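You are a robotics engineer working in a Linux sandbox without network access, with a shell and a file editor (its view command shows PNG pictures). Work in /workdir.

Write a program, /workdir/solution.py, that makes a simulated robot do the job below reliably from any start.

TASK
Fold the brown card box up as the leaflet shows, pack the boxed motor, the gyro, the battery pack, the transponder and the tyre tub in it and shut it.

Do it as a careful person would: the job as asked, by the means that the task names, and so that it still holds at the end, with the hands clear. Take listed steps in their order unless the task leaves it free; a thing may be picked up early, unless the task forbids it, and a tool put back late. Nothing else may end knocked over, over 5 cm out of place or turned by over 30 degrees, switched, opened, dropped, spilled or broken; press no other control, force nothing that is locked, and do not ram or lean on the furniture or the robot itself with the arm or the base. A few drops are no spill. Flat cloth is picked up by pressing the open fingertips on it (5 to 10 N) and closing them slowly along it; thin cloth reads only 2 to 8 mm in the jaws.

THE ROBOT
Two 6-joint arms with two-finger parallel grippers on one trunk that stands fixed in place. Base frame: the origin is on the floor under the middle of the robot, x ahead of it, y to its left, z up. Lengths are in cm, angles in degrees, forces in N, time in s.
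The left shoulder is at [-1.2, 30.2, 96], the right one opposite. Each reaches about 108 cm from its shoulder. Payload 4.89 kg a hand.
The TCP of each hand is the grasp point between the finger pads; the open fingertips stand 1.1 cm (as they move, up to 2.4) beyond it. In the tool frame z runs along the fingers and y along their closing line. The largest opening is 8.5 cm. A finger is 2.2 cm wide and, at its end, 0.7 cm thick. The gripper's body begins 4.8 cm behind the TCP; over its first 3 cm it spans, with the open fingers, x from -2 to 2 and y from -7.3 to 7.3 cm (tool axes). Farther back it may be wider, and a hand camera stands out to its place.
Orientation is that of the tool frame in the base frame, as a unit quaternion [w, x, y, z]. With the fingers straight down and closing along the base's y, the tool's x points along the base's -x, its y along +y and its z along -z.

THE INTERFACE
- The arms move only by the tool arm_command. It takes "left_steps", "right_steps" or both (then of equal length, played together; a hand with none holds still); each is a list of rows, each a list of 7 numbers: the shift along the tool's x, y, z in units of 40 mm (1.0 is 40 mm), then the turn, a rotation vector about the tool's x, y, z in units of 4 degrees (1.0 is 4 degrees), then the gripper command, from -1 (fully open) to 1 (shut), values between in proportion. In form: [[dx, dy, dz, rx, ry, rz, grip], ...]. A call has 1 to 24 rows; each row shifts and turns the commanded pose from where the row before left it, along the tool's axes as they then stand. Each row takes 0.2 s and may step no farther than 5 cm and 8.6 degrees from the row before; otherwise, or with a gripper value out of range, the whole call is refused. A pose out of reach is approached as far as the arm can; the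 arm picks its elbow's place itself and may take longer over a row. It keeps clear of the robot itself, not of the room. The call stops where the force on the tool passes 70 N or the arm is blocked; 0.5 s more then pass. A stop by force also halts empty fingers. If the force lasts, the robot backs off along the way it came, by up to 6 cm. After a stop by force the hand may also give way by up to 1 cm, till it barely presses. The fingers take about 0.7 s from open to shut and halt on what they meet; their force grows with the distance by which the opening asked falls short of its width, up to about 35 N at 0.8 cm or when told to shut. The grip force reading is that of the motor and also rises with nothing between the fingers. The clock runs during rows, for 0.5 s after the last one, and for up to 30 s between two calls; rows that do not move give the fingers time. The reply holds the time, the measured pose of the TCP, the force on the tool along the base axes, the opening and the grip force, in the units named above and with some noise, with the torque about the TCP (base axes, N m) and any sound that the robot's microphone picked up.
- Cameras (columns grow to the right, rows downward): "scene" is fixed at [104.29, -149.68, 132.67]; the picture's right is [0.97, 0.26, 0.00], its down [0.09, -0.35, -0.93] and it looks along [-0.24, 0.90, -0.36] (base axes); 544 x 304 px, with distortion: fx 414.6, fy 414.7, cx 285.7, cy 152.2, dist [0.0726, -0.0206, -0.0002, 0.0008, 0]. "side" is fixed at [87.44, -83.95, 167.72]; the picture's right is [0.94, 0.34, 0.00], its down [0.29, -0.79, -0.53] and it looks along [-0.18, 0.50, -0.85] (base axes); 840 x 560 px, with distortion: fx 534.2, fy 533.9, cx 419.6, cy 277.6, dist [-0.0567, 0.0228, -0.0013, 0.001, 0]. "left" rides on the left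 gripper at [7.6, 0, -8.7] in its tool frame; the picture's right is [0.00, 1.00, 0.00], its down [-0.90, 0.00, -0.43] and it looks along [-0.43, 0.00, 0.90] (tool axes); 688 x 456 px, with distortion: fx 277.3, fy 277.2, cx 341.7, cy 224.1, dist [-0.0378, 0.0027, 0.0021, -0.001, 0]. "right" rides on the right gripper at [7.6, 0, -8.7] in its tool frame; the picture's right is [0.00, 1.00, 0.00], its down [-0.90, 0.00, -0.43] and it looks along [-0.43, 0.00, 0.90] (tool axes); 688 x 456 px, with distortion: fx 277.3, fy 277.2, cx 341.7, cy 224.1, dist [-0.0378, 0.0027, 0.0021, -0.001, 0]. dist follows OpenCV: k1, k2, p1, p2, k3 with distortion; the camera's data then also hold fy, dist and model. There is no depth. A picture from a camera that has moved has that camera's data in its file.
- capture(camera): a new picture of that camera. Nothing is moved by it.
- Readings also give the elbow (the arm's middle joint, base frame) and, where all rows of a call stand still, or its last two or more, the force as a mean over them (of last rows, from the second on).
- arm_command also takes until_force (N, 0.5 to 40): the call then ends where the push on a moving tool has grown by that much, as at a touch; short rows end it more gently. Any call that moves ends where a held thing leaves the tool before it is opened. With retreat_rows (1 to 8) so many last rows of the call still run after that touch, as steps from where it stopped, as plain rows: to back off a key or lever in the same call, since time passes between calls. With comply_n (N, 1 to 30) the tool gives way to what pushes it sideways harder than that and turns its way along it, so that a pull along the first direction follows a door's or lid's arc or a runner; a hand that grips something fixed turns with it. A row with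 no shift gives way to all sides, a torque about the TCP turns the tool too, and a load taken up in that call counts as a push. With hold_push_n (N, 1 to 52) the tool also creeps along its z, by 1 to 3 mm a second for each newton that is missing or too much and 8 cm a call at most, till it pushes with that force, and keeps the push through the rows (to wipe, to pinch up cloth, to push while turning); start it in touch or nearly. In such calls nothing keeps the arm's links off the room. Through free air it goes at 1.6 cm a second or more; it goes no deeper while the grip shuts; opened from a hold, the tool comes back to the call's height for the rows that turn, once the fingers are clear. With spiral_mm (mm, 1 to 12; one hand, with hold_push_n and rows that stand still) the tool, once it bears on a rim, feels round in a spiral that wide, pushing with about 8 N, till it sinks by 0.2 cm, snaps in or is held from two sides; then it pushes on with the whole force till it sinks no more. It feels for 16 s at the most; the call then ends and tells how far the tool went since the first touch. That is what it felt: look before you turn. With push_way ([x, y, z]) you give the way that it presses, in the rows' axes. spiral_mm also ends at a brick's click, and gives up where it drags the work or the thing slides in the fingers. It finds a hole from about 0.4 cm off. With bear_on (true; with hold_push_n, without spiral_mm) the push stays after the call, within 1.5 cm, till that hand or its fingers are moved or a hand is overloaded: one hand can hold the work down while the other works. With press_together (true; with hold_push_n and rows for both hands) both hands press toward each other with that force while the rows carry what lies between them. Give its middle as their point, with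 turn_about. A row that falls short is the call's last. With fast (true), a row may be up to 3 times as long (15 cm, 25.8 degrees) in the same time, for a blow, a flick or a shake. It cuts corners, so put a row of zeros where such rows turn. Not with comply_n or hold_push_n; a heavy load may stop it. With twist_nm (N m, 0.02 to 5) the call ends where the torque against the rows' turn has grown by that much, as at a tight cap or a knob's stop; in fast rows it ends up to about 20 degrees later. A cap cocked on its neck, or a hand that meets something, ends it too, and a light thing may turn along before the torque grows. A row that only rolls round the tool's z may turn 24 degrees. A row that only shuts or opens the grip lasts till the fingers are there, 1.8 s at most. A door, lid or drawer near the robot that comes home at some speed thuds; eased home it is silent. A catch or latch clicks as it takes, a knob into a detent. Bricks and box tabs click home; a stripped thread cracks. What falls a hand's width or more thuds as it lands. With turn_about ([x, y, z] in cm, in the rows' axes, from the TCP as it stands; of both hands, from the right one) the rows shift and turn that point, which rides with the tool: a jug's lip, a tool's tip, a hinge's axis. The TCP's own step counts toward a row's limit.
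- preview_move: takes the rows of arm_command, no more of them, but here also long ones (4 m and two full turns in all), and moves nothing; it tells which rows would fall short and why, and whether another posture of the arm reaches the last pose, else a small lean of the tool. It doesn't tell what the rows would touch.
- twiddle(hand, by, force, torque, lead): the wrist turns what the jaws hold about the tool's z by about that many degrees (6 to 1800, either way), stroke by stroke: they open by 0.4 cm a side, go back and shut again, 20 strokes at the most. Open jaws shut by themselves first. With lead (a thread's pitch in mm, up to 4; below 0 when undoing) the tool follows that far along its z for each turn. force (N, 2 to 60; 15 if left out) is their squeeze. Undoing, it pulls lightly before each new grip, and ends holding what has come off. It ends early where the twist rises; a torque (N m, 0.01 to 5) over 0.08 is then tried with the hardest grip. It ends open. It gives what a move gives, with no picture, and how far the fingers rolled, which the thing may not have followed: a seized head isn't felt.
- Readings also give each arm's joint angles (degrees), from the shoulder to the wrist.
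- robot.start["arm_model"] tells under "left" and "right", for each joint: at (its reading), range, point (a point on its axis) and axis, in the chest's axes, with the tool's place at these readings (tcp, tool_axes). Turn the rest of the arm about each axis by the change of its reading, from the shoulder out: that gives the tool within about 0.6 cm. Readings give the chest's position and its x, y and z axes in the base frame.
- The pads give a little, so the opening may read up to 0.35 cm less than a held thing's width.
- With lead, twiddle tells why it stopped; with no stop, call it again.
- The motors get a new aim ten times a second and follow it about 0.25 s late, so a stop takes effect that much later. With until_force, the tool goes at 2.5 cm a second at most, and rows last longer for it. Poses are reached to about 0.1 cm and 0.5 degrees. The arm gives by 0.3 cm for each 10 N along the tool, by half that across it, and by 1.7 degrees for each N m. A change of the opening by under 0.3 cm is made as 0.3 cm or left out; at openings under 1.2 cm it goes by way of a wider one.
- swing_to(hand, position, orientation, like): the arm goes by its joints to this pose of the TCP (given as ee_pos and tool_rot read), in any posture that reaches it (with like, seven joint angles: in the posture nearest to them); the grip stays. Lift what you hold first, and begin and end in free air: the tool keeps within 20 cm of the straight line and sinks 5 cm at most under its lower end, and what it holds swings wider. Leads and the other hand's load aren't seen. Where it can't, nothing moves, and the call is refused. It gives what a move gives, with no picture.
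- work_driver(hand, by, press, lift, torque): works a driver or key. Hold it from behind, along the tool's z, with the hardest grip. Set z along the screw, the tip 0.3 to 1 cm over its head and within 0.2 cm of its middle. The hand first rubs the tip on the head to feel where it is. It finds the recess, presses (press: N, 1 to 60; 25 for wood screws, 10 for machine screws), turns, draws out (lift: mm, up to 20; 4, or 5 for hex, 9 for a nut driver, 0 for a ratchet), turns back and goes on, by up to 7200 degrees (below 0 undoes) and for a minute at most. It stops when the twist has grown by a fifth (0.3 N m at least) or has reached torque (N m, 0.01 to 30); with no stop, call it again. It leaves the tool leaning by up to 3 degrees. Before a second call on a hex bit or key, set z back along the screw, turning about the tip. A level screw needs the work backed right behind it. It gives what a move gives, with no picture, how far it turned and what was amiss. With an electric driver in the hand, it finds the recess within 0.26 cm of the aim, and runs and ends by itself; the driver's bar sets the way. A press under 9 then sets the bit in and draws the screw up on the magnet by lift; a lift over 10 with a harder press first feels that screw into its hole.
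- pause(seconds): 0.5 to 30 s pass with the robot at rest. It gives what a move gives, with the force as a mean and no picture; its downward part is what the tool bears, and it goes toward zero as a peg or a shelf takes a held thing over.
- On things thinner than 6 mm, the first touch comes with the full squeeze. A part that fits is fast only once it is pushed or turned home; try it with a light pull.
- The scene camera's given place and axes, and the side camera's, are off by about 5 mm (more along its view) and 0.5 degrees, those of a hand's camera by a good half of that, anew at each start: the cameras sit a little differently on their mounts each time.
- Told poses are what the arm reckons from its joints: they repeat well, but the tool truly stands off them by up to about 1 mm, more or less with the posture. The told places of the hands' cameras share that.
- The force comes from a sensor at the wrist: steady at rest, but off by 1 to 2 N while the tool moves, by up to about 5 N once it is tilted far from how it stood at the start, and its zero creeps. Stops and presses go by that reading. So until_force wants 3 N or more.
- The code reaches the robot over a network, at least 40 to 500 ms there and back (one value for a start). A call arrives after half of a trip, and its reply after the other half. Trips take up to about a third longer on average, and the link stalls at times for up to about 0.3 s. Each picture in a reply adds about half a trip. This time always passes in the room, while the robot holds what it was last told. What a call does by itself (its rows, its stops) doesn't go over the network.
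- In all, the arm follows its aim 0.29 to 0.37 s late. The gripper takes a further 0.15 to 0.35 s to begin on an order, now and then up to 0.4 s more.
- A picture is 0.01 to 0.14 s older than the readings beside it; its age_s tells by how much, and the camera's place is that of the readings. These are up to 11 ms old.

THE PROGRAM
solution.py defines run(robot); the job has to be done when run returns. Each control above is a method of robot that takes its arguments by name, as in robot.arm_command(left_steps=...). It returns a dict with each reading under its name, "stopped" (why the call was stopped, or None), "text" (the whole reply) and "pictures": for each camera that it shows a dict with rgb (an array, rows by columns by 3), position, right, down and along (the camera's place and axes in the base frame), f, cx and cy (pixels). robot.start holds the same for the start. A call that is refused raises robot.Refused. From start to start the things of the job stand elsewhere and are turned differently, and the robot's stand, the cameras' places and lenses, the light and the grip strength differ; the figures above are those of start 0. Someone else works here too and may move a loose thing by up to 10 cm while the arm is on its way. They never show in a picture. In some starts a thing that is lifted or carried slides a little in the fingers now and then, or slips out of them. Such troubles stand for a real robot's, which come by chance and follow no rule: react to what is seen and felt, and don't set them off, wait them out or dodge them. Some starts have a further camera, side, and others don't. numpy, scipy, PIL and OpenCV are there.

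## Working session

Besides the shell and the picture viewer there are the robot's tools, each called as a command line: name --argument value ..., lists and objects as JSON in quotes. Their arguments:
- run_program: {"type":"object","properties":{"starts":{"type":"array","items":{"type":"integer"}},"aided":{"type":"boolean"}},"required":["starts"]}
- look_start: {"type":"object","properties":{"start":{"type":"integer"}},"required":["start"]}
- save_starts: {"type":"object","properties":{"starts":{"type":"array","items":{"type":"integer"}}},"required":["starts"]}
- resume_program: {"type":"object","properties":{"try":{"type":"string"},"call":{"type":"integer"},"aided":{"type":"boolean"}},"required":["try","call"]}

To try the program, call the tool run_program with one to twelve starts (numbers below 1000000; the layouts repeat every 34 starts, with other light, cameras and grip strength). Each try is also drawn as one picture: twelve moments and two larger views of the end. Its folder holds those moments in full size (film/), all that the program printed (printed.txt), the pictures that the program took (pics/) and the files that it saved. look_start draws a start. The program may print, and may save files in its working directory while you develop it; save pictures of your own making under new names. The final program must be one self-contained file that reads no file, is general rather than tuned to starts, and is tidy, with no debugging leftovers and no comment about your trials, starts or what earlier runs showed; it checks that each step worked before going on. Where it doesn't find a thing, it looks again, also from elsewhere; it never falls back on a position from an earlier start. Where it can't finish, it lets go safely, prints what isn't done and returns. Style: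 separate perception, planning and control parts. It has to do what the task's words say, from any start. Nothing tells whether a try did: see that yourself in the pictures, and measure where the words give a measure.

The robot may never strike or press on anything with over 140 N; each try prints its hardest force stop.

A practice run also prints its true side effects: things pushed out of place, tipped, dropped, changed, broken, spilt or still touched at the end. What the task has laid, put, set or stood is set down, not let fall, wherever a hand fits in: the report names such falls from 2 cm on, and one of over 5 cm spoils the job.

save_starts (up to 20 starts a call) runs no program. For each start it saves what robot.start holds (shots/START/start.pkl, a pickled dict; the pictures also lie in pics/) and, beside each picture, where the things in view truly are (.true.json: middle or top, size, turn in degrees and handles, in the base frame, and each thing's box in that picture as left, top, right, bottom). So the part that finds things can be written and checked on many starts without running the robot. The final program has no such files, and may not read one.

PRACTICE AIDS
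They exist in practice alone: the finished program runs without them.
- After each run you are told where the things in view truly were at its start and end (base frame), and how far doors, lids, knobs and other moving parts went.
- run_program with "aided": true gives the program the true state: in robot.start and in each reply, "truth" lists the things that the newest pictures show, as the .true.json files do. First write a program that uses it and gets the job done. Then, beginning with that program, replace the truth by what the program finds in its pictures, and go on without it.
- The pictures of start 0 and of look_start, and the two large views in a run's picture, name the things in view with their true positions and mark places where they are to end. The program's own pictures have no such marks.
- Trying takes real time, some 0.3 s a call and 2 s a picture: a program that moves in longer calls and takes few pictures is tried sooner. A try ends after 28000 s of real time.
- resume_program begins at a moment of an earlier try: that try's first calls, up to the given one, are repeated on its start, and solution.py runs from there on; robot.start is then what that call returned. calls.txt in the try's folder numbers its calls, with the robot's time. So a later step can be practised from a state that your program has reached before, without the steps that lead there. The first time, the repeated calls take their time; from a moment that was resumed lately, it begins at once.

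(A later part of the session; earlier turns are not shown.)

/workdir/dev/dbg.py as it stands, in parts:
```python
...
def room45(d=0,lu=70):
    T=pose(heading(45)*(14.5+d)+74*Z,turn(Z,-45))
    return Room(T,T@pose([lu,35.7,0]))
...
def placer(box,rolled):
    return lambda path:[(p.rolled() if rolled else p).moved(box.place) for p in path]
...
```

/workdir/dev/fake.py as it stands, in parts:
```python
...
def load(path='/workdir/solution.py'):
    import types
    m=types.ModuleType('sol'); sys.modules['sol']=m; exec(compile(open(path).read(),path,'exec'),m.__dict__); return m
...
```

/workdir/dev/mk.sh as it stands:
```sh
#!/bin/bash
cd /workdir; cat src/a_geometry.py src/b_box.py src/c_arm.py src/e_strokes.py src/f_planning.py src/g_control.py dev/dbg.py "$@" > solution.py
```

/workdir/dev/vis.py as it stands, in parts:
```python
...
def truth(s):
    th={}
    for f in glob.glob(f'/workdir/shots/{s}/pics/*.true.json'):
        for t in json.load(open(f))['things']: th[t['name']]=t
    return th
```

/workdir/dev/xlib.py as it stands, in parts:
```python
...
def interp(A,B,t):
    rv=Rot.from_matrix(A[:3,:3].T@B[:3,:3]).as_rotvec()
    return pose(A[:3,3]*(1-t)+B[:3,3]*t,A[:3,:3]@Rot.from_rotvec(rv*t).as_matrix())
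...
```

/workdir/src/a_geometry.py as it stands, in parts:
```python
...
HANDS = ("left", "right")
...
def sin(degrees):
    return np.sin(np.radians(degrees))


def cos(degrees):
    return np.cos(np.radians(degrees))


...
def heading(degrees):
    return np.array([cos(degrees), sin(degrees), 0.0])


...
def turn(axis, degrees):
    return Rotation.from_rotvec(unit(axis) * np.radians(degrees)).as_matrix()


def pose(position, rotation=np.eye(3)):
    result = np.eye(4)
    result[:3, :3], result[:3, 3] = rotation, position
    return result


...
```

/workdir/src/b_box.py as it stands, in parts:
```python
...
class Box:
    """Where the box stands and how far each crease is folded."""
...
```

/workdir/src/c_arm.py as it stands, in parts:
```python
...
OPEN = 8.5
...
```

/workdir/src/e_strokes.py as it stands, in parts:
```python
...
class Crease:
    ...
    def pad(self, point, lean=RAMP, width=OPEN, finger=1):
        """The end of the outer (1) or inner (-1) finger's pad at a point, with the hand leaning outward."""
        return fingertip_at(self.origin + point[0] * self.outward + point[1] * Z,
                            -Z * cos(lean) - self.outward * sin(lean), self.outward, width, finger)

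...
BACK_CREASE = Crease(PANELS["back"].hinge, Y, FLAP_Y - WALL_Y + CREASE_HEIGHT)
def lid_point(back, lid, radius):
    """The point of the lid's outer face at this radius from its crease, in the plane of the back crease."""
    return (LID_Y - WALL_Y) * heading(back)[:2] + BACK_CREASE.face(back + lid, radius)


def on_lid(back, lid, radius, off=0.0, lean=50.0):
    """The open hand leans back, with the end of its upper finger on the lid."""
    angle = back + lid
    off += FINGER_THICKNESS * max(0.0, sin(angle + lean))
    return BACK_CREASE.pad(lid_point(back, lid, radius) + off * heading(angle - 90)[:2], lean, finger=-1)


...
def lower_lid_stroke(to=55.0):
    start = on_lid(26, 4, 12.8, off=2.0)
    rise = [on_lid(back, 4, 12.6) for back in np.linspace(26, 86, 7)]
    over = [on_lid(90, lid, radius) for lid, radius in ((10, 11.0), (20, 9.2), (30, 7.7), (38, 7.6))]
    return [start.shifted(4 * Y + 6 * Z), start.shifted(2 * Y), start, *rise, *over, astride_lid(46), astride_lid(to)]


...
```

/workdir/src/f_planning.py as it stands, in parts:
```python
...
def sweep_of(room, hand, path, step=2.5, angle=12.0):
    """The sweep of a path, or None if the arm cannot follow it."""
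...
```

```bash
cd /workdir; cat src/g_control.py dev/dbg.py dev/e7.py
```

```text
# ======================================================================================
# Control
# ======================================================================================

HOLD_FORCE = 30.0
STIFFNESS = 22.0


class Arms:
    """Moves the arms along waypoints and keeps track of what they were told."""

    def __init__(self, robot):
        self.robot = robot
        self.readings = dict(robot.start)
        self.aim = {hand: Waypoint(self.place(hand), min(OPEN, self.width(hand))) for hand in HANDS}

    def place(self, hand):
        w, x, y, z = self.readings[f"{hand}_tool_rot"]
        return pose(self.readings[f"{hand}_ee_pos"], Rotation.from_quat([x, y, z, w]).as_matrix())

    def width(self, hand):
        return self.readings[f"{hand}_width"]

    def force(self, hand):
        return np.array(self.readings[f"{hand}_force"], float)

    def balls(self, hand):
        angles = self.readings[f"{hand}_joint angles"]
        return arm_balls(hand, np.array([[*angles[:2], *angles[3:]]], float), self.aim[hand].width)

    def look(self, camera):
        reply = self.robot.capture(camera=camera)
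        self.readings.update(reply)
        return reply["pictures"][camera]

    @staticmethod
    def row(start, end):
        shift = start.place[:3, :3].T @ (end.place[:3, 3] - start.place[:3, 3]) / 4
        return [*map(float, shift), *map(float, turn_between(start.place, end.place) / 4),
                float(np.clip(1 - 2 * end.width / OPEN, -1, 1))]

    def follow(self, hand, path, step=4.5, angle=8.0, wait=0, until=None):
        """Follows the path and waits so many rows; with until, returns whether it ended at a touch."""
        ahead = refined([self.aim[hand], *path], step, angle)[1:] + [path[-1]] * wait
        options = {"until_force": until} if until else {}
        while ahead:
            part, ahead = [self.aim[hand], *ahead[:24]], ahead[24:]
            reply = self.robot.arm_command(
                **{f"{hand}_steps": [self.row(start, end) for start, end in zip(part, part[1:])]}, **options)
            self.readings.update(reply)
            self.aim[hand] = part[-1]
            stopped = reply["stopped"] or ("out of reach" if "out of reach" in reply["text"] else "")
            if not stopped:
                continue
            row = re.search(r"row (\d+)", stopped)
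            last = min(int(row.group(1)), len(part) - 1) if row else len(part) - 1
            self.aim[hand] = Waypoint(self.place(hand), part[last].width)
            self.take_up_aim(other(hand))
            if "left the tool" in stopped:
                ahead = refined([self.aim[hand], part[last]], step, angle)[1:] + part[last + 1:] + ahead
            elif until:
                return True
            else:
                raise Trouble(f"the {hand} arm was stopped: {stopped}")
        return False

    def follow_both(self, paths):
        """Both hands follow their paths in step, a row for each waypoint."""
        steps = {f"{hand}_steps": [self.row(start, end) for start, end in zip([self.aim[hand], *path], path)]
                 for hand, path in paths.items()}
        reply = self.robot.arm_command(**steps)
        self.readings.update(reply)
        for hand, path in paths.items():
            self.aim[hand] = Waypoint(self.place(hand), path[-1].width) if reply["stopped"] else path[-1]
        if reply["stopped"]:
            raise Trouble(f"the arms were stopped: {reply['stopped']}")

    def take_up_aim(self, hand):
        """A stop makes both hands forget their aims; this gives the bystander its aim and its push back."""
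        aim, self.aim[hand] = self.aim[hand], Waypoint(self.place(hand), self.aim[hand].width)
        if gap(aim.place, self.place(hand))[0] > 0.25:
            self.follow(hand, [aim], step=0.6, wait=1)

    def settle(self, hand):
        """In free air: takes out what the hand stands off its aim, and returns the force that it reads."""
        aim = self.aim[hand]
        self.aim[hand] = Waypoint(self.place(hand), aim.width)
        self.follow(hand, [aim], wait=2)
        return self.force(hand)

    def grip(self, hand, width, wait=3):
        self.follow(hand, [Waypoint(self.aim[hand].place, width)], wait=wait)

    def press(self, hand, way, force, unloaded, most=1.8):
        """Moves the aim along way till the hand pushes with this force."""
        moved = 0.0
        for _ in range(5):
            missing = force + np.dot(self.force(hand) - unloaded, way)
            if abs(missing) < 0.08 * force + 1:
                return True
            further = min(missing / STIFFNESS, most - moved)
            moved += further
            self.follow(hand, [self.aim[hand].shifted(further * way)], step=0.3, wait=3)
        return False


class Hands:
    """Brings the hands to their work without touching anything on the way."""

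    def __init__(self, arms, room):
        self.arms, self.room = arms, room
        self.hold = None

    def try_travel(self, hand, goal, blocks):
        path = plan_travel(self.room, hand, self.arms.aim[hand], goal, blocks, self.arms.balls(other(hand)))
        if path:
            self.arms.follow(hand, path)
        return path is not None

    def make_way(self, hand, work, blocks):
        """Takes a hand that is not needed out of the space that the other will work in."""
        if self.hold and self.hold[0] == hand:
            self.let_go()
        if not any(self.try_travel(hand, place, blocks) for place in rest_places(self.room, hand, work)):
            raise Trouble(f"the {hand} arm cannot make way")

    def travel(self, hand, goal, blocks):
        if self.hold and self.hold[0] == hand:
            self.let_go()
        if not self.try_travel(hand, goal, blocks):
            self.make_way(other(hand), sweep_of(self.room, hand, [goal]).balls, blocks)
            if not self.try_travel(hand, goal, blocks):
                raise Trouble(f"no free way for the {hand} arm")

    def let_go(self):
        if self.hold:
            hand, point = self.hold
            self.arms.follow(hand, [point.shifted(0.5 * Z)], step=0.5)
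            self.arms.follow(hand, [point.shifted(HOLD_APPROACH * Z)], step=2.5)
            self.hold = None

    def take_hold(self, hand, point):
        self.arms.follow(hand, [point.shifted(0.8 * Z)], step=2.5, wait=2)
        unloaded = self.arms.settle(hand)
        self.hold = (hand, point)
        self.arms.follow(hand, [point.shifted(-0.9 * Z)], step=0.4, wait=3)
        if not self.arms.press(hand, -Z, HOLD_FORCE, unloaded):
            raise Trouble("the holding hand does not bear on the card")

    def prepare(self, box, paths, spots, blocks, about):
        """Holds the card down and brings the other hand to the start of one of the paths."""
        placed = [[point.moved(box.place) for point in path] for path in paths]
        placed += [[point.rolled() for point in path] for path in placed]
        on_spots = self.hold and not isinstance(spots, tuple) and np.linalg.norm(
            carry(np.linalg.inv(box.place) @ self.hold[1].place, tip_length(0) * Z)[:2] - spots, axis=1).min() < 1.5
        work, point = plan_held_work(self.room, box, placed, spots, blocks, self.hold if on_spots else None)
        holder = other(work.hand)
        if not (self.hold and point is self.hold[1]):
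            self.let_go()
            above = point.shifted(HOLD_APPROACH * Z)
            way_down = sweep_of(self.room, holder, [above, point]).balls
            if ball_clearance(self.arms.balls(work.hand), way_down).min() < 2 * ENOUGH_ROOM:
                self.make_way(work.hand, way_down, about)
            self.travel(holder, above, about)
            self.take_hold(holder, point)
        if not self.try_travel(work.hand, work.path[0], about):
            raise Trouble(f"no free way for the {work.hand} arm")
        index = next(number for number, path in enumerate(placed) if path is work.path)
        return work.hand, index % len(paths), index >= len(paths)


np.set_printoptions(precision=2, suppress=True, linewidth=200)
TRUTH={}
def note(arms):
    for t in arms.readings.get('truth') or []: TRUTH[t['name']]=t
def angles(arms):
    return {t['name'].replace('brown card box ',''):round(t['now']) for t in arms.readings.get('truth') or [] if 'now' in t}
def snap(arms,cam='side',tag=''):
    arms.look(cam); note(arms); b=TRUTH['brown card box']
    print('  >>',tag,angles(arms),b['centre'],b['yaw'],b['tilt'])
def st(arms,box,h,tag=''):
    M=np.linalg.inv(box.place)@arms.place(h); E=box.place[:3,:3].T@(arms.place(h)[:3,3]-arms.aim[h].place[:3,3])
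    print(f"{tag} {h} tip{M[:3,3]+M[:3,2]*tip_length(min(8.5,arms.width(h)))} err{E} F{(box.place[:3,:3].T@arms.force(h)).round(1)} w{arms.width(h)}")
def room45(d=0,lu=70):
    T=pose(heading(45)*(14.5+d)+74*Z,turn(Z,-45))
    return Room(T,T@pose([lu,35.7,0]))
FLOOR=[(x,y) for x in(-5,0,5) for y in(-3.5,0,3.5)]
LID=[(x,y) for x in(-4,0,4) for y in(16,19,22)]
def placer(box,rolled):
    return lambda path:[(p.rolled() if rolled else p).moved(box.place) for p in path]
def blocks_of(box,states): return sum((box.folded(f).blocks(without=('floor','lid','back')) for f in states),[])
def edge_fold(hands,box,cr,name,to,spots,press=9.0,stroke2=None,states=None,watch=(),marks=(),wide=.8,z0=-.04,lift_to=52.):
    arms=hands.arms
    top=cr.pad((cr.length+wide,FREE_HEIGHT)); low=cr.pad((cr.length+wide,0.7))
    push=stroke2 or cr.push_over(to or 50)
    path=[top,low,*cr.lift(),*push,push[-1].shifted(6*Z)]
    hand,_,rolled=hands.prepare(box,[path],spots,blocks_of(box,states or [{name:a} for a in(0,90,to)]),box.blocks())
    st(arms,box,other(hand),name+' hold'); P=placer(box,rolled); out=box.place[:3,:3]@cr.outward
    arms.follow(hand,P([low]),step=2.5,wait=2); f0=arms.settle(hand)
    arms.follow(hand,P([cr.pad((cr.length+0.5,z0))]),step=.3,wait=3); fz=(arms.force(hand)-f0)[2]
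    arms.follow(hand,P([cr.pad((cr.length-0.1,z0+max(0,fz-2)/30))]),step=.15,wait=3)
    ok=arms.press(hand,-out,press,f0,most=1.0); st(arms,box,hand,f'edge {ok} fz{fz:.1f}')
    f=np.dot(arms.force(hand)-f0,out)
    e=np.dot(arms.aim[hand].place[:3,3]-P([cr.pad((cr.length,0))])[0].place[:3,3],out)+f/24; print('edge off',round(e,2))
    S=lambda path:[p.shifted(e*out) for p in P(path)]
    lift=S(cr.lift(0.5,lift_to)); lift[1]=S([cr.pad(cr.face(6,cr.length-press/24))])[0]
    arms.follow(hand,lift[1:9],step=.3,wait=2); st(arms,box,hand,'lift')
    arms.follow(hand,lift[9:],step=1); push=S(push)
    sn(arms,box,*watch,cam=hand)
    if not to: arms.follow(hand,[lift[-1].shifted(2*out),lift[-1].shifted(3*out+8*Z)],step=2); return
    n=len(push)-6
    staged(arms,box,hand,push,(*marks,n),watch,step=.6)
    arms.follow(hand,push[n:]+[push[-1].shifted(6*Z)],step=1.2)
    sn(arms,box,*watch,cam=hand)
    return hand
def true_box(arms,folds={},cam='side'):
    arms.look(cam); note(arms); b=TRUTH['brown card box']; c=np.array(b['centre'],float); c[2]=74; yaw=b['yaw']; ds=[]
    for t in arms.readings['truth']:
        loc={'back wall':(0,7.4),'left side':(-9.65,0),'right side':(9.65,0),'front wall':(0,-7.4)}.get(t['name'][15:])
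        if loc: ds.append(np.clip(wrapped(bearing(np.array(t['pivot'])-c)-bearing(loc)-yaw),-.5,.5))
    if ds: yaw+=np.mean(ds)
    print('  box',c,round(yaw,1),{k:v for k,v in angles(arms).items() if abs(v)>1})
    return Box(pose(c,turn(Z,yaw)),dict(folds))
def drag(hands,box,goal,force,step,at=(0,2),hand='right'):
    arms=hands.arms
    p=fingertip_at(np.array([*at,CARD]),-Z,X,OPEN)
    opts=[sweep_of(hands.room,hand,[q.moved(box.place).shifted(8*Z),q.moved(box.place),q.moved(goal)]) for q in(p,p.rolled())]
    w=max((o for o in opts if o),key=lambda o:o.room); a,b,c=w.path
    hands.travel(hand,a,box.blocks())
    arms.follow(hand,[b.shifted(.6*Z)],step=2.5,wait=2); f0=arms.settle(hand)
    arms.follow(hand,[b.shifted(-.2*Z)],step=.3,wait=3); arms.press(hand,-Z,force,f0); st(arms,box,hand,'drag')
    c=c.shifted((arms.aim[hand].place[2,3]-c.place[2,3])*Z)
    arms.follow(hand,[c],step=step,wait=2); st(arms,box,hand,'drag')
    arms.follow(hand,[c.shifted(8*Z)],step=2.5)
def sn(arms,box,*names,cam='side'):
    arms.look(cam); note(arms); a=angles(arms)
    for c in ('side','scene','left','right'):
        if c!=cam and any(n not in a for n in names[:2]): arms.look(c); note(arms); a.update(angles(arms))
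    b=TRUTH['brown card box']
    print('     >>',[a.get(n) for n in names],'shift',carry(np.linalg.inv(box.place),b['centre']),round(b['yaw']-bearing(box.place[:3,0]),1),b['tilt'])
def ear_fold(hands,box,side,end,marks=()):
    arms=hands.arms; n=f'{side} {end} ear'; path=ear_stroke(side,end)
    hand,_,rolled=hands.prepare(box,[path],FLOOR,blocks_of(box,[{side:88,n:a} for a in(0,90,130,163)]),box.blocks())
    path=placer(box,rolled)(path)
    arms.follow(hand,path[1:2],step=2.5); i=2
    for j in (*marks,19):
        arms.follow(hand,path[i:j],step=.5,angle=3,wait=3); i=j; st(arms,box,hand,f'{n} {j}'); sn(arms,box,side+' side',n,cam=hand)
    arms.follow(hand,path[19:],step=1.5,angle=6); sn(arms,box,side+' side',n,cam=hand)
def resume_hold(hands,hand):
    arms=hands.arms; arms.aim[hand].width=0.; hands.hold=(hand,arms.aim[hand]); arms.aim[hand]=arms.aim[hand].shifted(-1.5*Z)
FW=['front wall','wall top','inner wall','left side','right side','left front ear','right front ear']
def staged(arms,box,hand,path,marks,watch,cam='side',**kw):
    i=0
    for j in marks:
        arms.follow(hand,path[i:j],wait=3,**kw); i=j; st(arms,box,hand,j)
        sn(arms,box,*watch,cam=cam)
def spy(robot):
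    orig=robot.arm_command
    def f(**k):
        r=orig(**k)
        for l in r['text'].split('\n'):
            if not re.match(r'(left|right)[_ ](ee_pos|tool_rot|mean|force|torque|width|grasp|joint|elbow)|chest|clock|hardest|stops so',l) and len(l)>3: print('TXT',l[:130])
        return r
    robot.arm_command=f
LW=['back wall','lid','lid flap','left lid wing','right lid wing']
BUILT={'left':90,'right':90,'front':90,'top':90,'inner':90,**{f'{s} {e} ear':90 for s in SIDES for e in ENDS}}
def closing(hands,box):
    arms=hands.arms; L=25
    p=FRONT_CREASE.shut_fingers((.1,5.5),L)
    cand=([q.moved(box.place) for q in(p,p.rolled())],np.array([0,1.])); path=lower_lid_stroke()
    A,_,ra=hands.prepare(box,[path],cand,[],box.blocks()); B=other(A); st(arms,box,B,'hold')
    rb=gap(p.moved(box.place).place,hands.hold[1].place)[1]>90; PA,PB=placer(box,ra),placer(box,rb)
    staged(arms,box,A,PA(path),(10,16),LW,step=.8,angle=4)
    arms.follow(B,PB([p.shifted(.6*Z)]),step=.5); hands.hold=None
    arms.follow(B,PB([p.shifted(1*Z-5*Y),on_flap(66,42,3.3,L,off=.7).shifted(-3*Y)]),step=1.5); sn(arms,box,*LW)
    staged(arms,box,A,PA([astride_lid(l) for l in(60,67)]),(2,),LW,step=.5,angle=3)
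    tuck=[on_flap(66,42,3.3,L,off=.7)]+[on_flap(66,f,r,L) for f,r in zip((52,64,74,84,94,103),np.linspace(3.3,2.8,6))]
    print('clear',ball_clearance(sweep_of(hands.room,B,PB(tuck)).balls,arms.balls(A)).min())
    staged(arms,box,B,PB(tuck),(4,7),LW,step=.4); st(arms,box,A)
    for part in (np.linspace(0,.5,6),np.r_[np.linspace(.6,1,5),1,1]):
        arms.follow_both({A:PA([astride_lid(67+12*s) for s in part]),B:PB([on_flap(66+11*s,103-3*s,2.8-.7*s,L) for s in part])})
        st(arms,box,B); sn(arms,box,*LW)
    b=on_flap(77,100,2.1,L); part=np.r_[np.linspace(.1,1,10),1,1]
    arms.follow_both({A:PA([astride_lid(79+6*s) for s in part]),B:PB([b.shifted(-2*s*s*Y) for s in part])}); sn(arms,box,*LW)
    arms.follow(B,[arms.aim[B].shifted(box.place[:3,:3]@(-3*Y+3*Z))],step=1.5)
    staged(arms,box,A,PA([astride_lid(l) for l in(88,94)]+[astride_lid(92).shifted(z*Z+.6*Y) for z in(.6,6)]),(2,4),LW,step=.4,angle=2)
    arms.robot.pause(seconds=30); sn(arms,box,*LW)
def run(robot):
    spy(robot)
    arms=Arms(robot); room=room45(); hands=Hands(arms,room); note(arms)
    box=true_box(arms,{**BUILT,'flap':52,'left wing':92,'right wing':92,'back':38,'lid':8})
    closing(hands,box)
```

View /workdir/start0/pics/000_side.png

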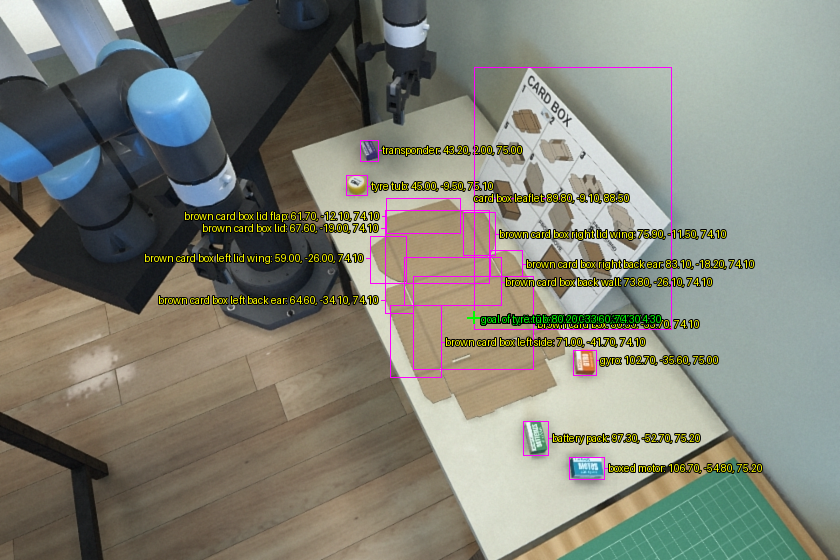

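```bash
cd /workdir; cat dev/fake.py dev/feas.py dev/vis.py; ls runs | tail -8; ls runs/037_start0 runs/037_start0/pics | head -50; ls tmp pics | head -60
```

```text
import sys,pickle,time,numpy as np
from scipy.spatial.transform import Rotation as Rot
def load(path='/workdir/solution.py'):
    import types
    m=types.ModuleType('sol'); sys.modules['sol']=m; exec(compile(open(path).read(),path,'exec'),m.__dict__); return m
class Fake:
    class Refused(Exception): pass
    def __init__(s,m,start):
        s.m=m; s.start=pickle.load(open(f'/workdir/shots/{start}/start.pkl','rb')); s.t=0; s.calls=0
        s.T={h:m.pose(s.start[h+'_ee_pos'],Rot.from_quat(np.roll(s.start[h+'_tool_rot'],-1)).as_matrix()) for h in m.HANDS}
        s.w={h:8.5 for h in m.HANDS}; s.start['truth']=s.truth=[dict(name='brown card box',centre=0,yaw=0,tilt=0)]
    def rep(s,stopped=None):
        r=dict(stopped=stopped,text='',clock=s.t,truth=s.truth)
        for h,T in s.T.items():
            q=s.m.joints_for(h,[T],slack=12)[0]; assert not np.isnan(q).any(),(h,T)
            tip=T[2,3]+T[2,2]*s.m.tip_length(s.w[h])
            r.update({h+'_ee_pos':T[:3,3].copy(),h+'_tool_rot':np.roll(Rot.from_matrix(T[:3,:3]).as_quat(),1),h+'_width':s.w[h],
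              h+'_force':[0,0,max(0,74.7-tip)*24 if s.w[h]<.1 else 0],h+'_joint angles':[*q[:2],0,*q[2:]],h+'_grasp_force':0})
        return r
    def arm_command(s,left_steps=None,right_steps=None,until_force=None,**kw):
        s.calls+=1
        for h,rows in(('left',left_steps),('right',right_steps)):
            if not rows: continue
            assert len(rows)<=24
            for r in rows:
                r=np.array(r); assert np.linalg.norm(r[:3])*4<=5 and np.linalg.norm(r[3:6])*4<=8.6,r
                s.T[h]=s.T[h]@s.m.pose(r[:3]*4,Rot.from_rotvec(np.radians(r[3:6]*4)).as_matrix()); s.w[h]=(1-r[6])*4.25
            n=len(rows)
        s.t+=.2*n+.8
        return s.rep('touch' if until_force else None)
    def capture(s,camera): return dict(text='',pictures={camera:None},truth=s.truth)
if __name__=='__main__':
    m=load(); f=Fake(m,int(sys.argv[1])); t=time.time(); m.run(f); print('sim',f.t,'calls',f.calls,'cpu',time.time()-t)
import sys,time; sys.path.insert(0,'/workdir/dev')
from fake import *
m=load(); globals().update(m.__dict__)
def edge_path(cr,to,push=None):
    push=push or cr.push_over(to)
    return [cr.pad((cr.length+1,FREE_HEIGHT)),cr.pad((cr.length+.8,.7)),*cr.lift(),*push,push[-1].shifted(6*Z)]
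def steps():
    f={}
    for s in SIDES:
        p=PANELS[s]; yield s,[edge_path(Crease(p.hinge,p.outward,5.15,y),140) for y in(0,)],FLOOR,[{**f,s:a} for a in(0,90,140)]; f[s]=76
    for e in ENDS:
        for s in SIDES:
            n=f'{s} {e} ear'; yield n,[ear_stroke(s,e)],FLOOR,[{**f,s:88,n:a} for a in(0,90,130,163)]; f[n]=88
    yield 'raise',[edge_path(ROLL_CREASE,0,raise_front_stroke())],FLOOR,[{**f,'front':88,'top':53,'inner':53}]
    yield 'roll',[roll_over_stroke()],FLOOR,[{**f,'front':90,'top':a,'inner':a} for a in(25,45,70,90)]
    f.update(front=90,top=90,inner=90,left=90,right=90)
    for n,L,s in(('left wing',4.4,21),('right wing',4.4,21),('flap',4.3,0)):
        p=PANELS[n]; yield n,[edge_path(Crease(p.hinge*((1,0,1) if s else 1),p.outward,L,s),160)],LID,[{**f,n:a} for a in(0,90,160)]; f[n]=88
def check(stand,d,u,v,yaw):
    T=pose(heading(90-stand)*(14.5+d)+74*Z,turn(Z,-stand)); room=Room(T,T@pose([70,35.7,0]))
    box=Box(T@pose([u,v,0],turn(Z,90+yaw)),{}); out=[]
    for n,paths,spots,states in steps():
        placed=[[p.moved(box.place) for p in path] for path in paths]; placed+=[[p.rolled() for p in path] for path in placed]
        blocks=sum((box.folded(f).blocks(without=('floor','lid','back')) for f in states),[])
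        try:
            w,p=plan_held_work(room,box,placed,spots,blocks,None)
            out.append(f"{w.hand[0].upper()}{min(w.room,hold_room(room,other(w.hand),[p],blocks,w)[0],9.9):.1f}")
        except Trouble: out.append(' -- ')
    print(stand,d,u,v,yaw,' '.join(out),flush=True)
if __name__=='__main__' or 1:
    t=time.time()
    for a in eval(sys.argv[1]): check(*a)
    print(time.time()-t)
import numpy as np, cv2, json, pickle, glob
def loadpic(path):
    p=json.load(open(path.replace('.png','.json'))); p['rgb']=cv2.imread(path)[:,:,::-1].copy()
    return p
def KR(p):
    K=np.array([[p['f'],0,p['cx']],[0,p.get('fy',p['f']),p['cy']],[0,0,1.]])
    R=np.array([p['right'],p['down'],p['along']],float)
    return K,R,np.array(p['position'],float),np.array(p.get('dist',[0]*5),float)
def proj(p,P):
    K,R,c,d=KR(p); Q=(np.asarray(P,float).reshape(-1,3)-c)@R.T
    z=np.maximum(Q[:,2],1e-3); x=Q[:,0]/z; y=Q[:,1]/z; r2=x*x+y*y
    k=1+d[0]*r2+d[1]*r2*r2
    xd=x*k+2*d[2]*x*y+d[3]*(r2+2*x*x); yd=y*k+d[2]*(r2+2*y*y)+2*d[3]*x*y
    uv=np.c_[K[0,0]*xd+K[0,2],K[1,1]*yd+K[1,2]]; uv[(r2>3)|(Q[:,2]<1)]=-1e4
    return uv
def back(p,uv,z):
    K,R,c,d=KR(p); n=cv2.undistortPoints(np.asarray(uv,float).reshape(-1,1,2),K,d).reshape(-1,2)
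    r=np.c_[n,np.ones(len(n))]@R
    return c+r*((z-c[2])/r[:,2])[:,None]
def ortho(p,o,ex,ey,xr,yr,s,z):
    xs=np.arange(xr[0],xr[1],1/s); ys=np.arange(yr[1],yr[0],-1/s)
    X,Y=np.meshgrid(xs,ys)
    P=np.array([o[0],o[1],z])+X.reshape(-1,1)*np.array([ex[0],ex[1],0])+Y.reshape(-1,1)*np.array([ey[0],ey[1],0])
    uv=proj(p,P).reshape(*X.shape,2).astype(np.float32)
    return cv2.remap(p['rgb'],uv[...,0],uv[...,1],cv2.INTER_CUBIC)
def truth(s):
    th={}
    for f in glob.glob(f'/workdir/shots/{s}/pics/*.true.json'):
        for t in json.load(open(f))['things']: th[t['name']]=t
    return th
030_start0
031_start0
032_start0
033_start0
034_start0
035_start0
036_start0
037_start0
runs/037_start0:
calls.txt
film
film.png
pics
printed.txt
solution.py

runs/037_start0/pics:
387_side.json
387_side.png
397_side.json
397_side.png
400_side.json
400_side.png
402_side.json
402_side.png
404_side.json
404_side.png
406_side.json
406_side.png
408_side.json
408_side.png
410_side.json
410_side.png
412_side.json
412_side.png
415_side.json
415_side.png
417_side.json
417_side.png
420_side.json
420_side.png
pics:

tmp:
a.png
b.png
geo.py
leaf.py
side0.png
side12.png
sil.py
sum.py
t1.py
```

```bash
cd /workdir; python - <<'E'
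import re
p='src/e_strokes.py'; s=open(p).read()
s=s.replace("""    return BACK_CREASE.pad(lid_point(back, lid, radius) + off * heading(angle - 90)[:2], lean, finger=-1)""",
"""    return BACK_CREASE.pad(lid_point(back, lid, radius) + off * heading(angle - 90)[:2], lean,
                           np.interp(angle, (30, 70), (3.0, OPEN)), finger=-1)""")
open(p,'w').write(s)
E
dev/mk.sh dev/e7.py; cat > tmp/t2.py <<'E'
import sys; sys.path.insert(0,'/workdir/dev')
from fake import *
m=load(); globals().update(m.__dict__)
room=room45(); box=Box(pose([63.5,-24.1,74],turn(Z,42)),{})
for h in HANDS:
  for r in (0,1):
    w=sweep_of(room,h,placer(box,r)(lower_lid_stroke()))
    print(h,r,w and w.room)
E
python tmp/t2.py
```

```text
left 0 4.13643313675444
left 1 4.13643313675444
right 0 9.999999999999996
right 1 None
```

resume_program --try "036_start0" --call 327 --aided true

```text
start 0: the program ran to its end; ended at 839 s after 34 calls; force stops 0; side effects: parcel good tag was dropped, not set down; picture: runs/038_start0/film.png
truly, at the start (base frame, cm): brown card box middle [80.3, -33.7, 74.1], turned 41.0 degrees; boxed motor middle [106.7, -54.8, 75.2], turned 19.0 degrees; brown card box inside top [80.2, -33.6, 74.3], turned 41.0 degrees; gyro middle [102.7, -35.6, 75.0], turned 107.0 degrees; battery pack middle [97.3, -52.7, 75.2], turned 117.0 degrees; transponder middle [43.2, 2.0, 75.0], turned 131.0 degrees; tyre tub middle [45.0, -9.5, 75.1], turned 168.0 degrees; brown card box lid flap middle [61.7, -12.1, 74.1], turned to 0.0 degrees (shut 90.0, open 0.0); brown card box lid middle [67.6, -19.0, 74.1], turned to 0.0 degrees (shut 90.0, open 0.0); brown card box right lid wing middle [75.9, -11.5, 74.1], turned to 0.0 degrees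 (shut 90.0, open 0.0); brown card box left lid wing middle [59.0, -26.0, 74.1], turned to 0.0 degrees (shut 90.0, open 0.0); card box leaflet middle [89.8, -9.1, 88.5], turned -45.0 degrees; brown card box back wall middle [73.8, -26.1, 74.1], turned to -0.0 degrees (shut 90.0, open 0.0); brown card box left back ear middle [64.6, -34.1, 74.1], turned to 0.0 degrees (shut 90.0, open 0.0); brown card box right back ear middle [83.1, -18.2, 74.1], turned to 0.0 degrees (shut 90.0, open 0.0); brown card box left side middle [71.0, -41.7, 74.1], turned to 0.0 degrees (shut 90.0, open 0.0)
truly, at the end (base frame, cm): brown card box middle [64.1, -24.4, 74.1], turned 42.0 degrees; boxed motor middle [106.7, -54.8, 75.2], turned 19.0 degrees; gyro middle [102.7, -35.6, 75.0], turned 107.0 degrees; battery pack middle [97.3, -52.7, 75.2], turned 117.0 degrees; transponder middle [56.2, 20.2, 75.0], turned 134.0 degrees; tyre tub middle [61.4, 10.1, 75.1], turned 166.0 degrees; brown card box lid middle [63.6, -23.8, 79.0], turned to 94.6 degrees (shut 90.0, open 0.0); brown card box wall top middle [68.8, -29.7, 79.3], turned to 85.6 degrees (shut 90.0, open 0.0); brown card box back wall middle [59.1, -18.7, 76.7], turned to 87.7 degrees (shut 90.0, open 0.0); brown card box front wall middle [69.0, -29.9, 76.7], turned to 89.5 degrees (shut 90.0, open 0.0); brown card box inner wall middle [68.6, -29.4, 76.8], turned to 94.2 degrees (shut 90.0, open 0.0); brown card box lid flap middle [68.3, -29.1, 76.6], turned to 84.3 degrees (shut 90.0, open 0.0); brown card box left lid wing middle [56.9, -30.1, 77.0], turned to 91.8 degrees (shut 90.0, open 0.0); brown card box right lid wing middle [70.6, -18.0, 77.0], turned to 91.5 degrees (shut 90.0, open 0.0); brown card box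 left side middle [56.8, -30.8, 76.7], turned to 89.7 degrees (shut 90.0, open 0.0); brown card box right side middle [71.3, -18.0, 76.7], turned to 89.7 degrees (shut 90.0, open 0.0)
truly, parts that move: brown card box lid flap turns from 90 (shut) to 0 (open) degrees: 0 at the start, 0 to 99 on the way, 84.3 at the end; brown card box lid turns from 90 (shut) to 0 (open) degrees: 0 at the start, 0 to 94.6 on the way, 94.6 at the end; brown card box right lid wing turns from 90 (shut) to 0 (open) degrees: 0 at the start, 0 to 92 on the way, 91.5 at the end; brown card box left lid wing turns from 90 (shut) to 0 (open) degrees: 0 at the start, 0 to 92.4 on the way, 91.8 at the end; brown card box back wall turns from 90 (shut) to 0 (open) degrees: -0 at the start, -0 to 90.5 on the way, 87.7 at the end; brown card box left back ear turns from 90 (shut) to 0 (open) degrees: 0 at the start, 0 to 90.1 on the way, 89.7 at the end; brown card box right back ear turns from 90 (shut) to 0 (open) degrees: 0 at the start, 0 to 90.9 on the way, 90.9 at the end; brown card box left side turns from 90 (shut) to 0 (open) degrees: 0 at the start, 0 to 89.7 on the way, 89.7 at the end
  box [ 63.8 -24.1  74. ] 41.6 {'lid flap': 52, 'wall top': 83, 'lid': 8, 'front wall': 90, 'left back ear': 89, 'left side': 89, 'right side': 89, 'back wall': 37, 'left lid wing': 92}
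hold right tip[ 0.04 -7.71  5.29] err[ 0.02 -0.22  1.22] F[-3.2 -0.3 29.6] w0.0
10 left tip[-0.05 11.18 14.69] err[-0.05  0.1   0.08] F[ 0.5  3.1 -0.7] w8.51
     >> [77, 14, 52, 92, 92] shift [0.07 0.07 0.3 ] 0.4 1
16 left tip[-0.04  4.5   7.08] err[-0.03  0.14  0.09] F[-0.2  4.   0.5] w8.51
     >> [90, 53, 52, 92, 92] shift [0.07 0.07 0.2 ] 0.4 0
     >> [90, 53, 52, 92, 92] shift [ 0.07 -0.07  0.1 ] -0.6 0
2 left tip[-0.04  3.93  6.36] err[-0.04  0.05  0.03] F[-0.4  2.   1.1] w8.51
     >> [90, 64, 52, 92, 92] shift [ 0.03 -0.56  0.1 ] -0.6 0
clear 5.421747070979633
4 right tip[-0.06 -8.24  8.1 ] err[-0.06  0.06 -0.03] F[-1.  -1.1  0.5] w0.0
     >> [90, 66, 73, 92, 92] shift [-0.01  0.14  0.1 ] -0.6 0
7 right tip[-0.06 -6.88  7.6 ] err[-0.06 -0.01 -0.09] F[-1.1 -3.4  0.3] w0.0
     >> [90, 66, 99, 92, 92] shift [0.06 0.22 0.1 ] -0.6 0
 left tip[-0.    4.01  6.43] err[-0.    0.13  0.1 ] F[0.6 4.9 1.1] w8.58
 right tip[-0.05 -7.14  6.7 ] err[-0.06 -0.02 -0.06] F[-1.  -2.7  0.4] w0.0
     >> [90, 71, 98, 92, 92] shift [0.06 0.22 0.1 ] -0.6 0
 right tip[-0.06 -7.28  5.72] err[-0.07  0.   -0.1 ] F[-1.1 -1.   0.2] w0.0
     >> [89, 78, 96, 92, 92] shift [-0.01  0.14  0.1 ] -0.6 0
     >> [87, 86, 92, 92, 92] shift [ 0.09 -0.35  0.1 ] -0.6 0
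2 left tip[-0.02  3.4   4.64] err[-0.02  0.09  0.13] F[0.8 1.  2.2] w8.51
     >> [88, 94, 85, 92, 92] shift [ 0.03 -0.42  0.1 ] 0.4 0
4 left tip[-0.09  4.09 10.64] err[-0.09  0.16 -0.01] F[ 0.5  0.3 -0.6] w8.51
     >> [88, 95, 84, 92, 92] shift [ 0.03 -0.42  0.1 ] 0.4 0
     >> [88, 95, 84, 92, 92] shift [ 0.03 -0.42  0.1 ] 0.4 0
```

View /workdir/runs/038_start0/film.png

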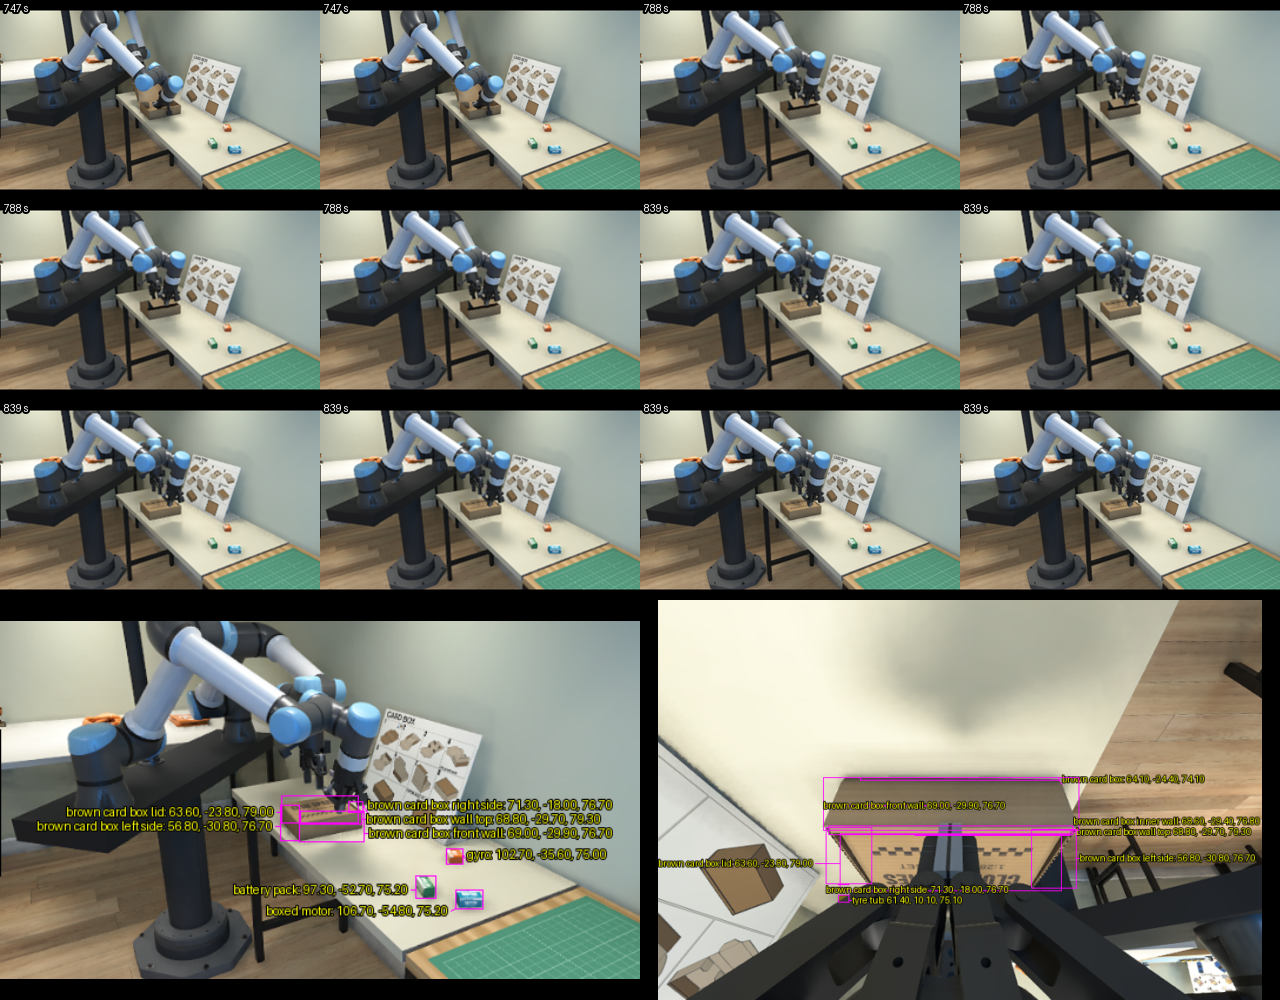

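```bash
cd /workdir; cat runs/038_start0/printed.txt | grep -c TXT; python - <<'E'
import json,glob
t=json.load(open('/workdir/shots/0/pics/000_side.true.json'))
for x in t['things']: print(x)
print({k:v for k,v in t.items() if k!='things'})
E
```

```text
0
{'name': 'brown card box', 'centre': [80.3, -33.7, 74.1], 'size': [19.3, 14.8, 0.3], 'yaw': 41.0, 'tilt': 0, 'foot_top_z': [74.0, 74.3], 'box': [413, 276, 533, 369]}
{'name': 'boxed motor', 'centre': [106.7, -54.8, 75.2], 'size': [4.8, 3.0, 2.4], 'yaw': 19.0, 'tilt': 0, 'foot_top_z': [74.0, 76.4], 'box': [569, 457, 604, 479]}
{'name': 'brown card box inside', 'top': [80.2, -33.6, 74.3], 'size': [16.6, 11.1], 'yaw': 41.0}
{'name': 'gyro', 'centre': [102.7, -35.6, 75.0], 'size': [4.2, 3.2, 2.0], 'yaw': 107.0, 'tilt': 0, 'foot_top_z': [74.0, 76.0], 'box': [573, 350, 596, 375]}
{'name': 'battery pack', 'centre': [97.3, -52.7, 75.2], 'size': [5.0, 2.6, 2.5], 'yaw': 117.0, 'tilt': 0, 'foot_top_z': [74.0, 76.5], 'box': [523, 421, 548, 455]}
{'name': 'transponder', 'centre': [43.2, 2.0, 75.0], 'size': [4.6, 2.8, 2.0], 'yaw': 131.0, 'tilt': 0, 'foot_top_z': [74.0, 76.0], 'box': [360, 140, 378, 161]}
{'name': 'tyre tub', 'centre': [45.0, -9.5, 75.1], 'size': [4.4, 4.4, 2.3], 'yaw': 168.0, 'tilt': 0, 'foot_top_z': [74.0, 76.3], 'box': [346, 175, 367, 195]}
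{'name': 'brown card box lid flap', 'centre': [61.7, -12.1, 74.1], 'handles': [[60.8, -11.1, 74.1]], 'moves': 'turns', 'axis': [0.76, 0.65, 0.0], 'pivot': [63.1, -13.7, 74.1], 'now': 0.0, 'shut_open': [90.0, 0.0], 'box': [386, 198, 460, 233]}
{'name': 'brown card box lid', 'centre': [67.6, -19.0, 74.1], 'moves': 'turns', 'axis': [0.76, 0.65, 0.0], 'pivot': [72.1, -24.2, 74.1], 'now': 0.0, 'shut_open': [90.0, 0.0], 'box': [385, 210, 489, 283]}
{'name': 'brown card box right lid wing', 'centre': [75.9, -11.5, 74.1], 'handles': [[76.3, -9.5, 74.1]], 'moves': 'turns', 'axis': [0.65, -0.76, 0.0], 'pivot': [74.6, -13.0, 74.1], 'now': 0.0, 'shut_open': [90.0, 0.0], 'box': [463, 212, 495, 255]}
{'name': 'brown card box left lid wing', 'centre': [59.0, -26.0, 74.1], 'handles': [[57.0, -26.1, 74.1]], 'moves': 'turns', 'axis': [-0.65, 0.76, 0.0], 'pivot': [60.6, -25.0, 74.1], 'now': 0.0, 'shut_open': [90.0, 0.0], 'box': [370, 236, 406, 283]}
{'name': 'card box leaflet', 'centre': [89.8, -9.1, 88.5], 'size': [42.0, 13.6, 29.0], 'yaw': -45.0, 'tilt': 0, 'foot_top_z': [74.0, 103.0], 'box': [474, 67, 671, 329]}
{'name': 'brown card box back wall', 'centre': [73.8, -26.1, 74.1], 'moves': 'turns', 'axis': [0.76, 0.65, 0.0], 'pivot': [75.4, -28.1, 74.1], 'now': -0.0, 'shut_open': [90.0, 0.0], 'box': [404, 257, 501, 305]}
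{'name': 'brown card box left back ear', 'centre': [64.6, -34.1, 74.1], 'handles': [[63.9, -31.8, 74.1]], 'moves': 'turns', 'axis': [0.76, 0.65, 0.0], 'pivot': [66.4, -36.3, 74.1], 'now': 0.0, 'shut_open': [90.0, 0.0], 'box': [385, 283, 413, 313]}
{'name': 'brown card box right back ear', 'centre': [83.1, -18.2, 74.1], 'handles': [[81.3, -16.8, 74.1]], 'moves': 'turns', 'axis': [0.76, 0.65, 0.0], 'pivot': [85.0, -20.3, 74.1], 'now': 0.0, 'shut_open': [90.0, 0.0], 'box': [490, 250, 522, 276]}
{'name': 'brown card box left side', 'centre': [71.0, -41.7, 74.1], 'moves': 'turns', 'axis': [-0.65, 0.76, 0.0], 'pivot': [73.0, -40.0, 74.1], 'now': 0.0, 'shut_open': [90.0, 0.0], 'box': [390, 305, 441, 377]}
{'time_s': 0.0}
```

```bash
cd /workdir; cat > dev/layouts.py <<'E'
import sys; sys.path.insert(0,'/workdir/dev')
from vis import *
ITEMS=['boxed motor','gyro','battery pack','transponder','tyre tub']
def layout(s):
    t=truth(s); lf=t['card box leaflet']; stand=-lf['yaw']; stand=45 if abs(stand-45)<10 else round(stand)
    return t,lf
if __name__=='__main__':
  for s in range(34):
    t=truth(s); lf=t.get('card box leaflet'); b=t['brown card box']
    a=np.radians(lf['yaw']); ex=np.array([np.cos(a),np.sin(a)]); ey=np.array([-ex[1],ex[0]])
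    uv=lambda n:(np.array(t[n]['centre'][:2])@ex,np.array(t[n]['centre'][:2])@ey)
    fe=uv('card box leaflet')[1]-42.5
    st=pickle.load(open(f'/workdir/shots/{s}/start.pkl','rb'))
    print(s,f"yaw{lf['yaw']:.0f} edge{fe:.1f} leafu{uv('card box leaflet')[0]:.0f}",'side' if 'side' in st['pictures'] else '    ',f"blank {uv('brown card box')[0]:.0f},{uv('brown card box')[1]-fe:.0f},{(b['yaw']-lf['yaw']-90+180)%360-180:.0f} |",
      ' '.join(f"{uv(n)[0]:.0f},{uv(n)[1]-fe:.0f}" if n in t else '?' for n in ITEMS),'| scene',np.round(st['pictures']['scene']['position']))
E
python dev/layouts.py
```

```text
0 yaw-45 edge14.6 leafu70 side blank 81,18,-4 | 114,22 98,33 106,17 29,17 39,11 | scene [ 104. -150.  133.]Traceback (most recent call last):
  File "/workdir/dev/layouts.py", line 10, in <module>
    a=np.radians(lf['yaw']); ex=np.array([np.cos(a),np.sin(a)]); ey=np.array([-ex[1],ex[0]])
                 ~~^^^^^^^
TypeError: 'NoneType' object is not subscriptable
```

```bash
cd /workdir; cat tmp/sum.py tmp/geo.py | head -60; for s in 1 2 4; do ls shots/$s/pics; done; python - <<'E'
import sys; sys.path.insert(0,'/workdir/dev')
from vis import *
for s in range(34):
    t=truth(s); print(s,[ (n,t[n]['centre'],t[n]['yaw']) for n in t if not n.startswith('brown') and n not in ['boxed motor','gyro','battery pack','transponder','tyre tub']])
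E
```

```text
import json,pickle,glob,numpy as np,cv2
for s in range(34):
    th={}
    for f in glob.glob(f'shots/{s}/pics/*.true.json'):
        for t in json.load(open(f))['things']: th[t['name']]=t
    d=pickle.load(open(f'shots/{s}/start.pkl','rb'))
    b=th['brown card box']; l=th.get('card box leaflet',{})
    print(s,'box',b['centre'],b['size'],b['yaw'],'in',th.get('brown card box inside',{}).get('size'),'leaf',l.get('centre'),l.get('yaw'), 'L',d['left_ee_pos'],'R',d['right_ee_pos'])
    print('    ',[(n[:7],t['centre'][:2],t['size']) for n,t in th.items() if 'card box' not in n])
ims=[cv2.resize(cv2.imread(f'shots/{s}/pics/000_side.png'),(504,336),interpolation=cv2.INTER_AREA) for s in range(34)]
for k in range(0,24,12):
    cv2.imwrite(f'tmp/side{k}.png',np.vstack([np.hstack(ims[k+r*4:k+r*4+4]) for r in range(3)]))
import json,pickle,glob,numpy as np,cv2,collections
acc=collections.defaultdict(list)
for s in range(34):
    th={}
    for f in glob.glob(f'shots/{s}/pics/*.true.json'):
        for t in json.load(open(f))['things']: th[t['name']]=t
    b=th['brown card box']
    # accurate yaw from pivots
    a=np.array(th['brown card box lid flap']['pivot'][:2])-np.array(b['centre'][:2]) if 'brown card box lid flap' in th else None
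    if a is None: continue
    yaw=np.arctan2(a[1],a[0])-np.pi/2
    R=np.array([[np.cos(yaw),-np.sin(yaw),0],[np.sin(yaw),np.cos(yaw),0],[0,0,1]])
    c=np.array(b['centre'])
    for n,t in th.items():
        if 'brown' in n:
            for k in ('centre','pivot','top'):
                if k in t: acc[n,k].append(R.T@(np.array(t[k])-c))
            if 'handles' in t: acc[n,'handle'].append(R.T@(np.array(t['handles'][0])-c))
            if 'axis' in t: acc[n,'axis'].append(R.T@np.array(t['axis'])); acc[n,'so'].append(t['shut_open'])
    print(s,b['yaw'],round(np.degrees(yaw),1),end=' | ')
print()
for k,v in sorted(acc.items()): print(k,len(v),np.round(np.mean(v,0),2),np.round(np.std(v,0),2))
000_left.json
000_left.png
000_left.true.json
000_right.json
000_right.png
000_right.true.json
000_scene.json
000_scene.png
000_scene.true.json
000_side.json
000_side.png
000_side.true.json
000_left.json
000_left.png
000_left.true.json
000_right.json
000_right.png
000_right.true.json
000_scene.json
000_scene.png
000_scene.true.json
000_side.json
000_side.png
000_side.true.json
000_left.json
000_left.png
000_left.true.json
000_right.json
000_right.png
000_right.true.json
000_scene.json
000_scene.png
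000_scene.true.json
000_side.json
000_side.png
000_side.true.json
0 [('card box leaflet', [89.8, -9.1, 88.5], -45.0)]
1 []
2 [('card box leaflet', [89.8, -9.1, 88.5], -45.0)]
3 [('card box leaflet', [96.9, -2.1, 88.5], -45.0)]
4 [('card box leaflet', [70.0, 57.0, 88.5], 0.0)]
5 [('card box leaflet', [89.8, -9.1, 88.5], -45.0)]
6 []
7 [('card box leaflet', [89.8, -9.1, 88.5], -45.0)]
8 [('card box leaflet', [89.8, -9.1, 88.5], -45.0)]
9 [('card box leaflet', [96.9, -2.1, 88.5], -45.0)]
10 []
11 [('card box leaflet', [70.0, 57.0, 88.5], 0.0)]
12 []
13 []
14 [('card box leaflet', [89.8, -9.1, 88.5], -45.0)]
15 [('card box leaflet', [88.2, -8.3, 88.5], -44.0)]
16 [('card box leaflet', [96.9, -2.1, 88.5], -45.0)]
17 [('card box leaflet', [89.8, -9.1, 88.5], -45.0)]
18 []
19 [('card box leaflet', [89.8, -9.1, 88.5], -45.0)]
20 [('card box leaflet', [89.7, -11.2, 88.5], -40.0)]
21 [('card box leaflet', [89.8, -9.1, 88.5], -45.0)]
22 [('card box leaflet', [89.9, -8.8, 88.5], -45.0)]
23 [('card box leaflet', [93.4, -5.6, 88.5], -45.0)]
24 []
25 [('card box leaflet', [86.1, -10.5, 88.5], -44.0)]
26 [('card box leaflet', [70.0, 62.0, 88.5], 0.0)]
27 []
28 [('card box leaflet', [70.0, 57.1, 88.5], 0.0)]
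29 [('card box leaflet', [89.8, -9.1, 88.5], -45.0)]
30 [('card box leaflet', [89.8, -9.1, 88.5], -45.0)]
31 [('card box leaflet', [89.8, -9.1, 88.5], -45.0)]
32 [('card box leaflet', [89.8, -9.1, 88.5], -45.0)]
33 [('card box leaflet', [89.8, -9.1, 88.5], -45.0)]
```

```bash
cd /workdir; python - <<'E'
import cv2,numpy as np
ims=[]
for s in [0,1,3,4,6,10,12,13,15,18,20,24,25,26,27,28]:
    im=cv2.imread(f'shots/{s}/pics/000_scene.png'); im=cv2.resize(im,(480,268),interpolation=cv2.INTER_AREA); cv2.putText(im,str(s),(5,25),0,.9,(0,0,255),2); ims.append(im)
cv2.imwrite('tmp/a.png',np.vstack([np.hstack(ims[r*4:r*4+4]) for r in range(4)]))
E
```

```text
(no output)
```

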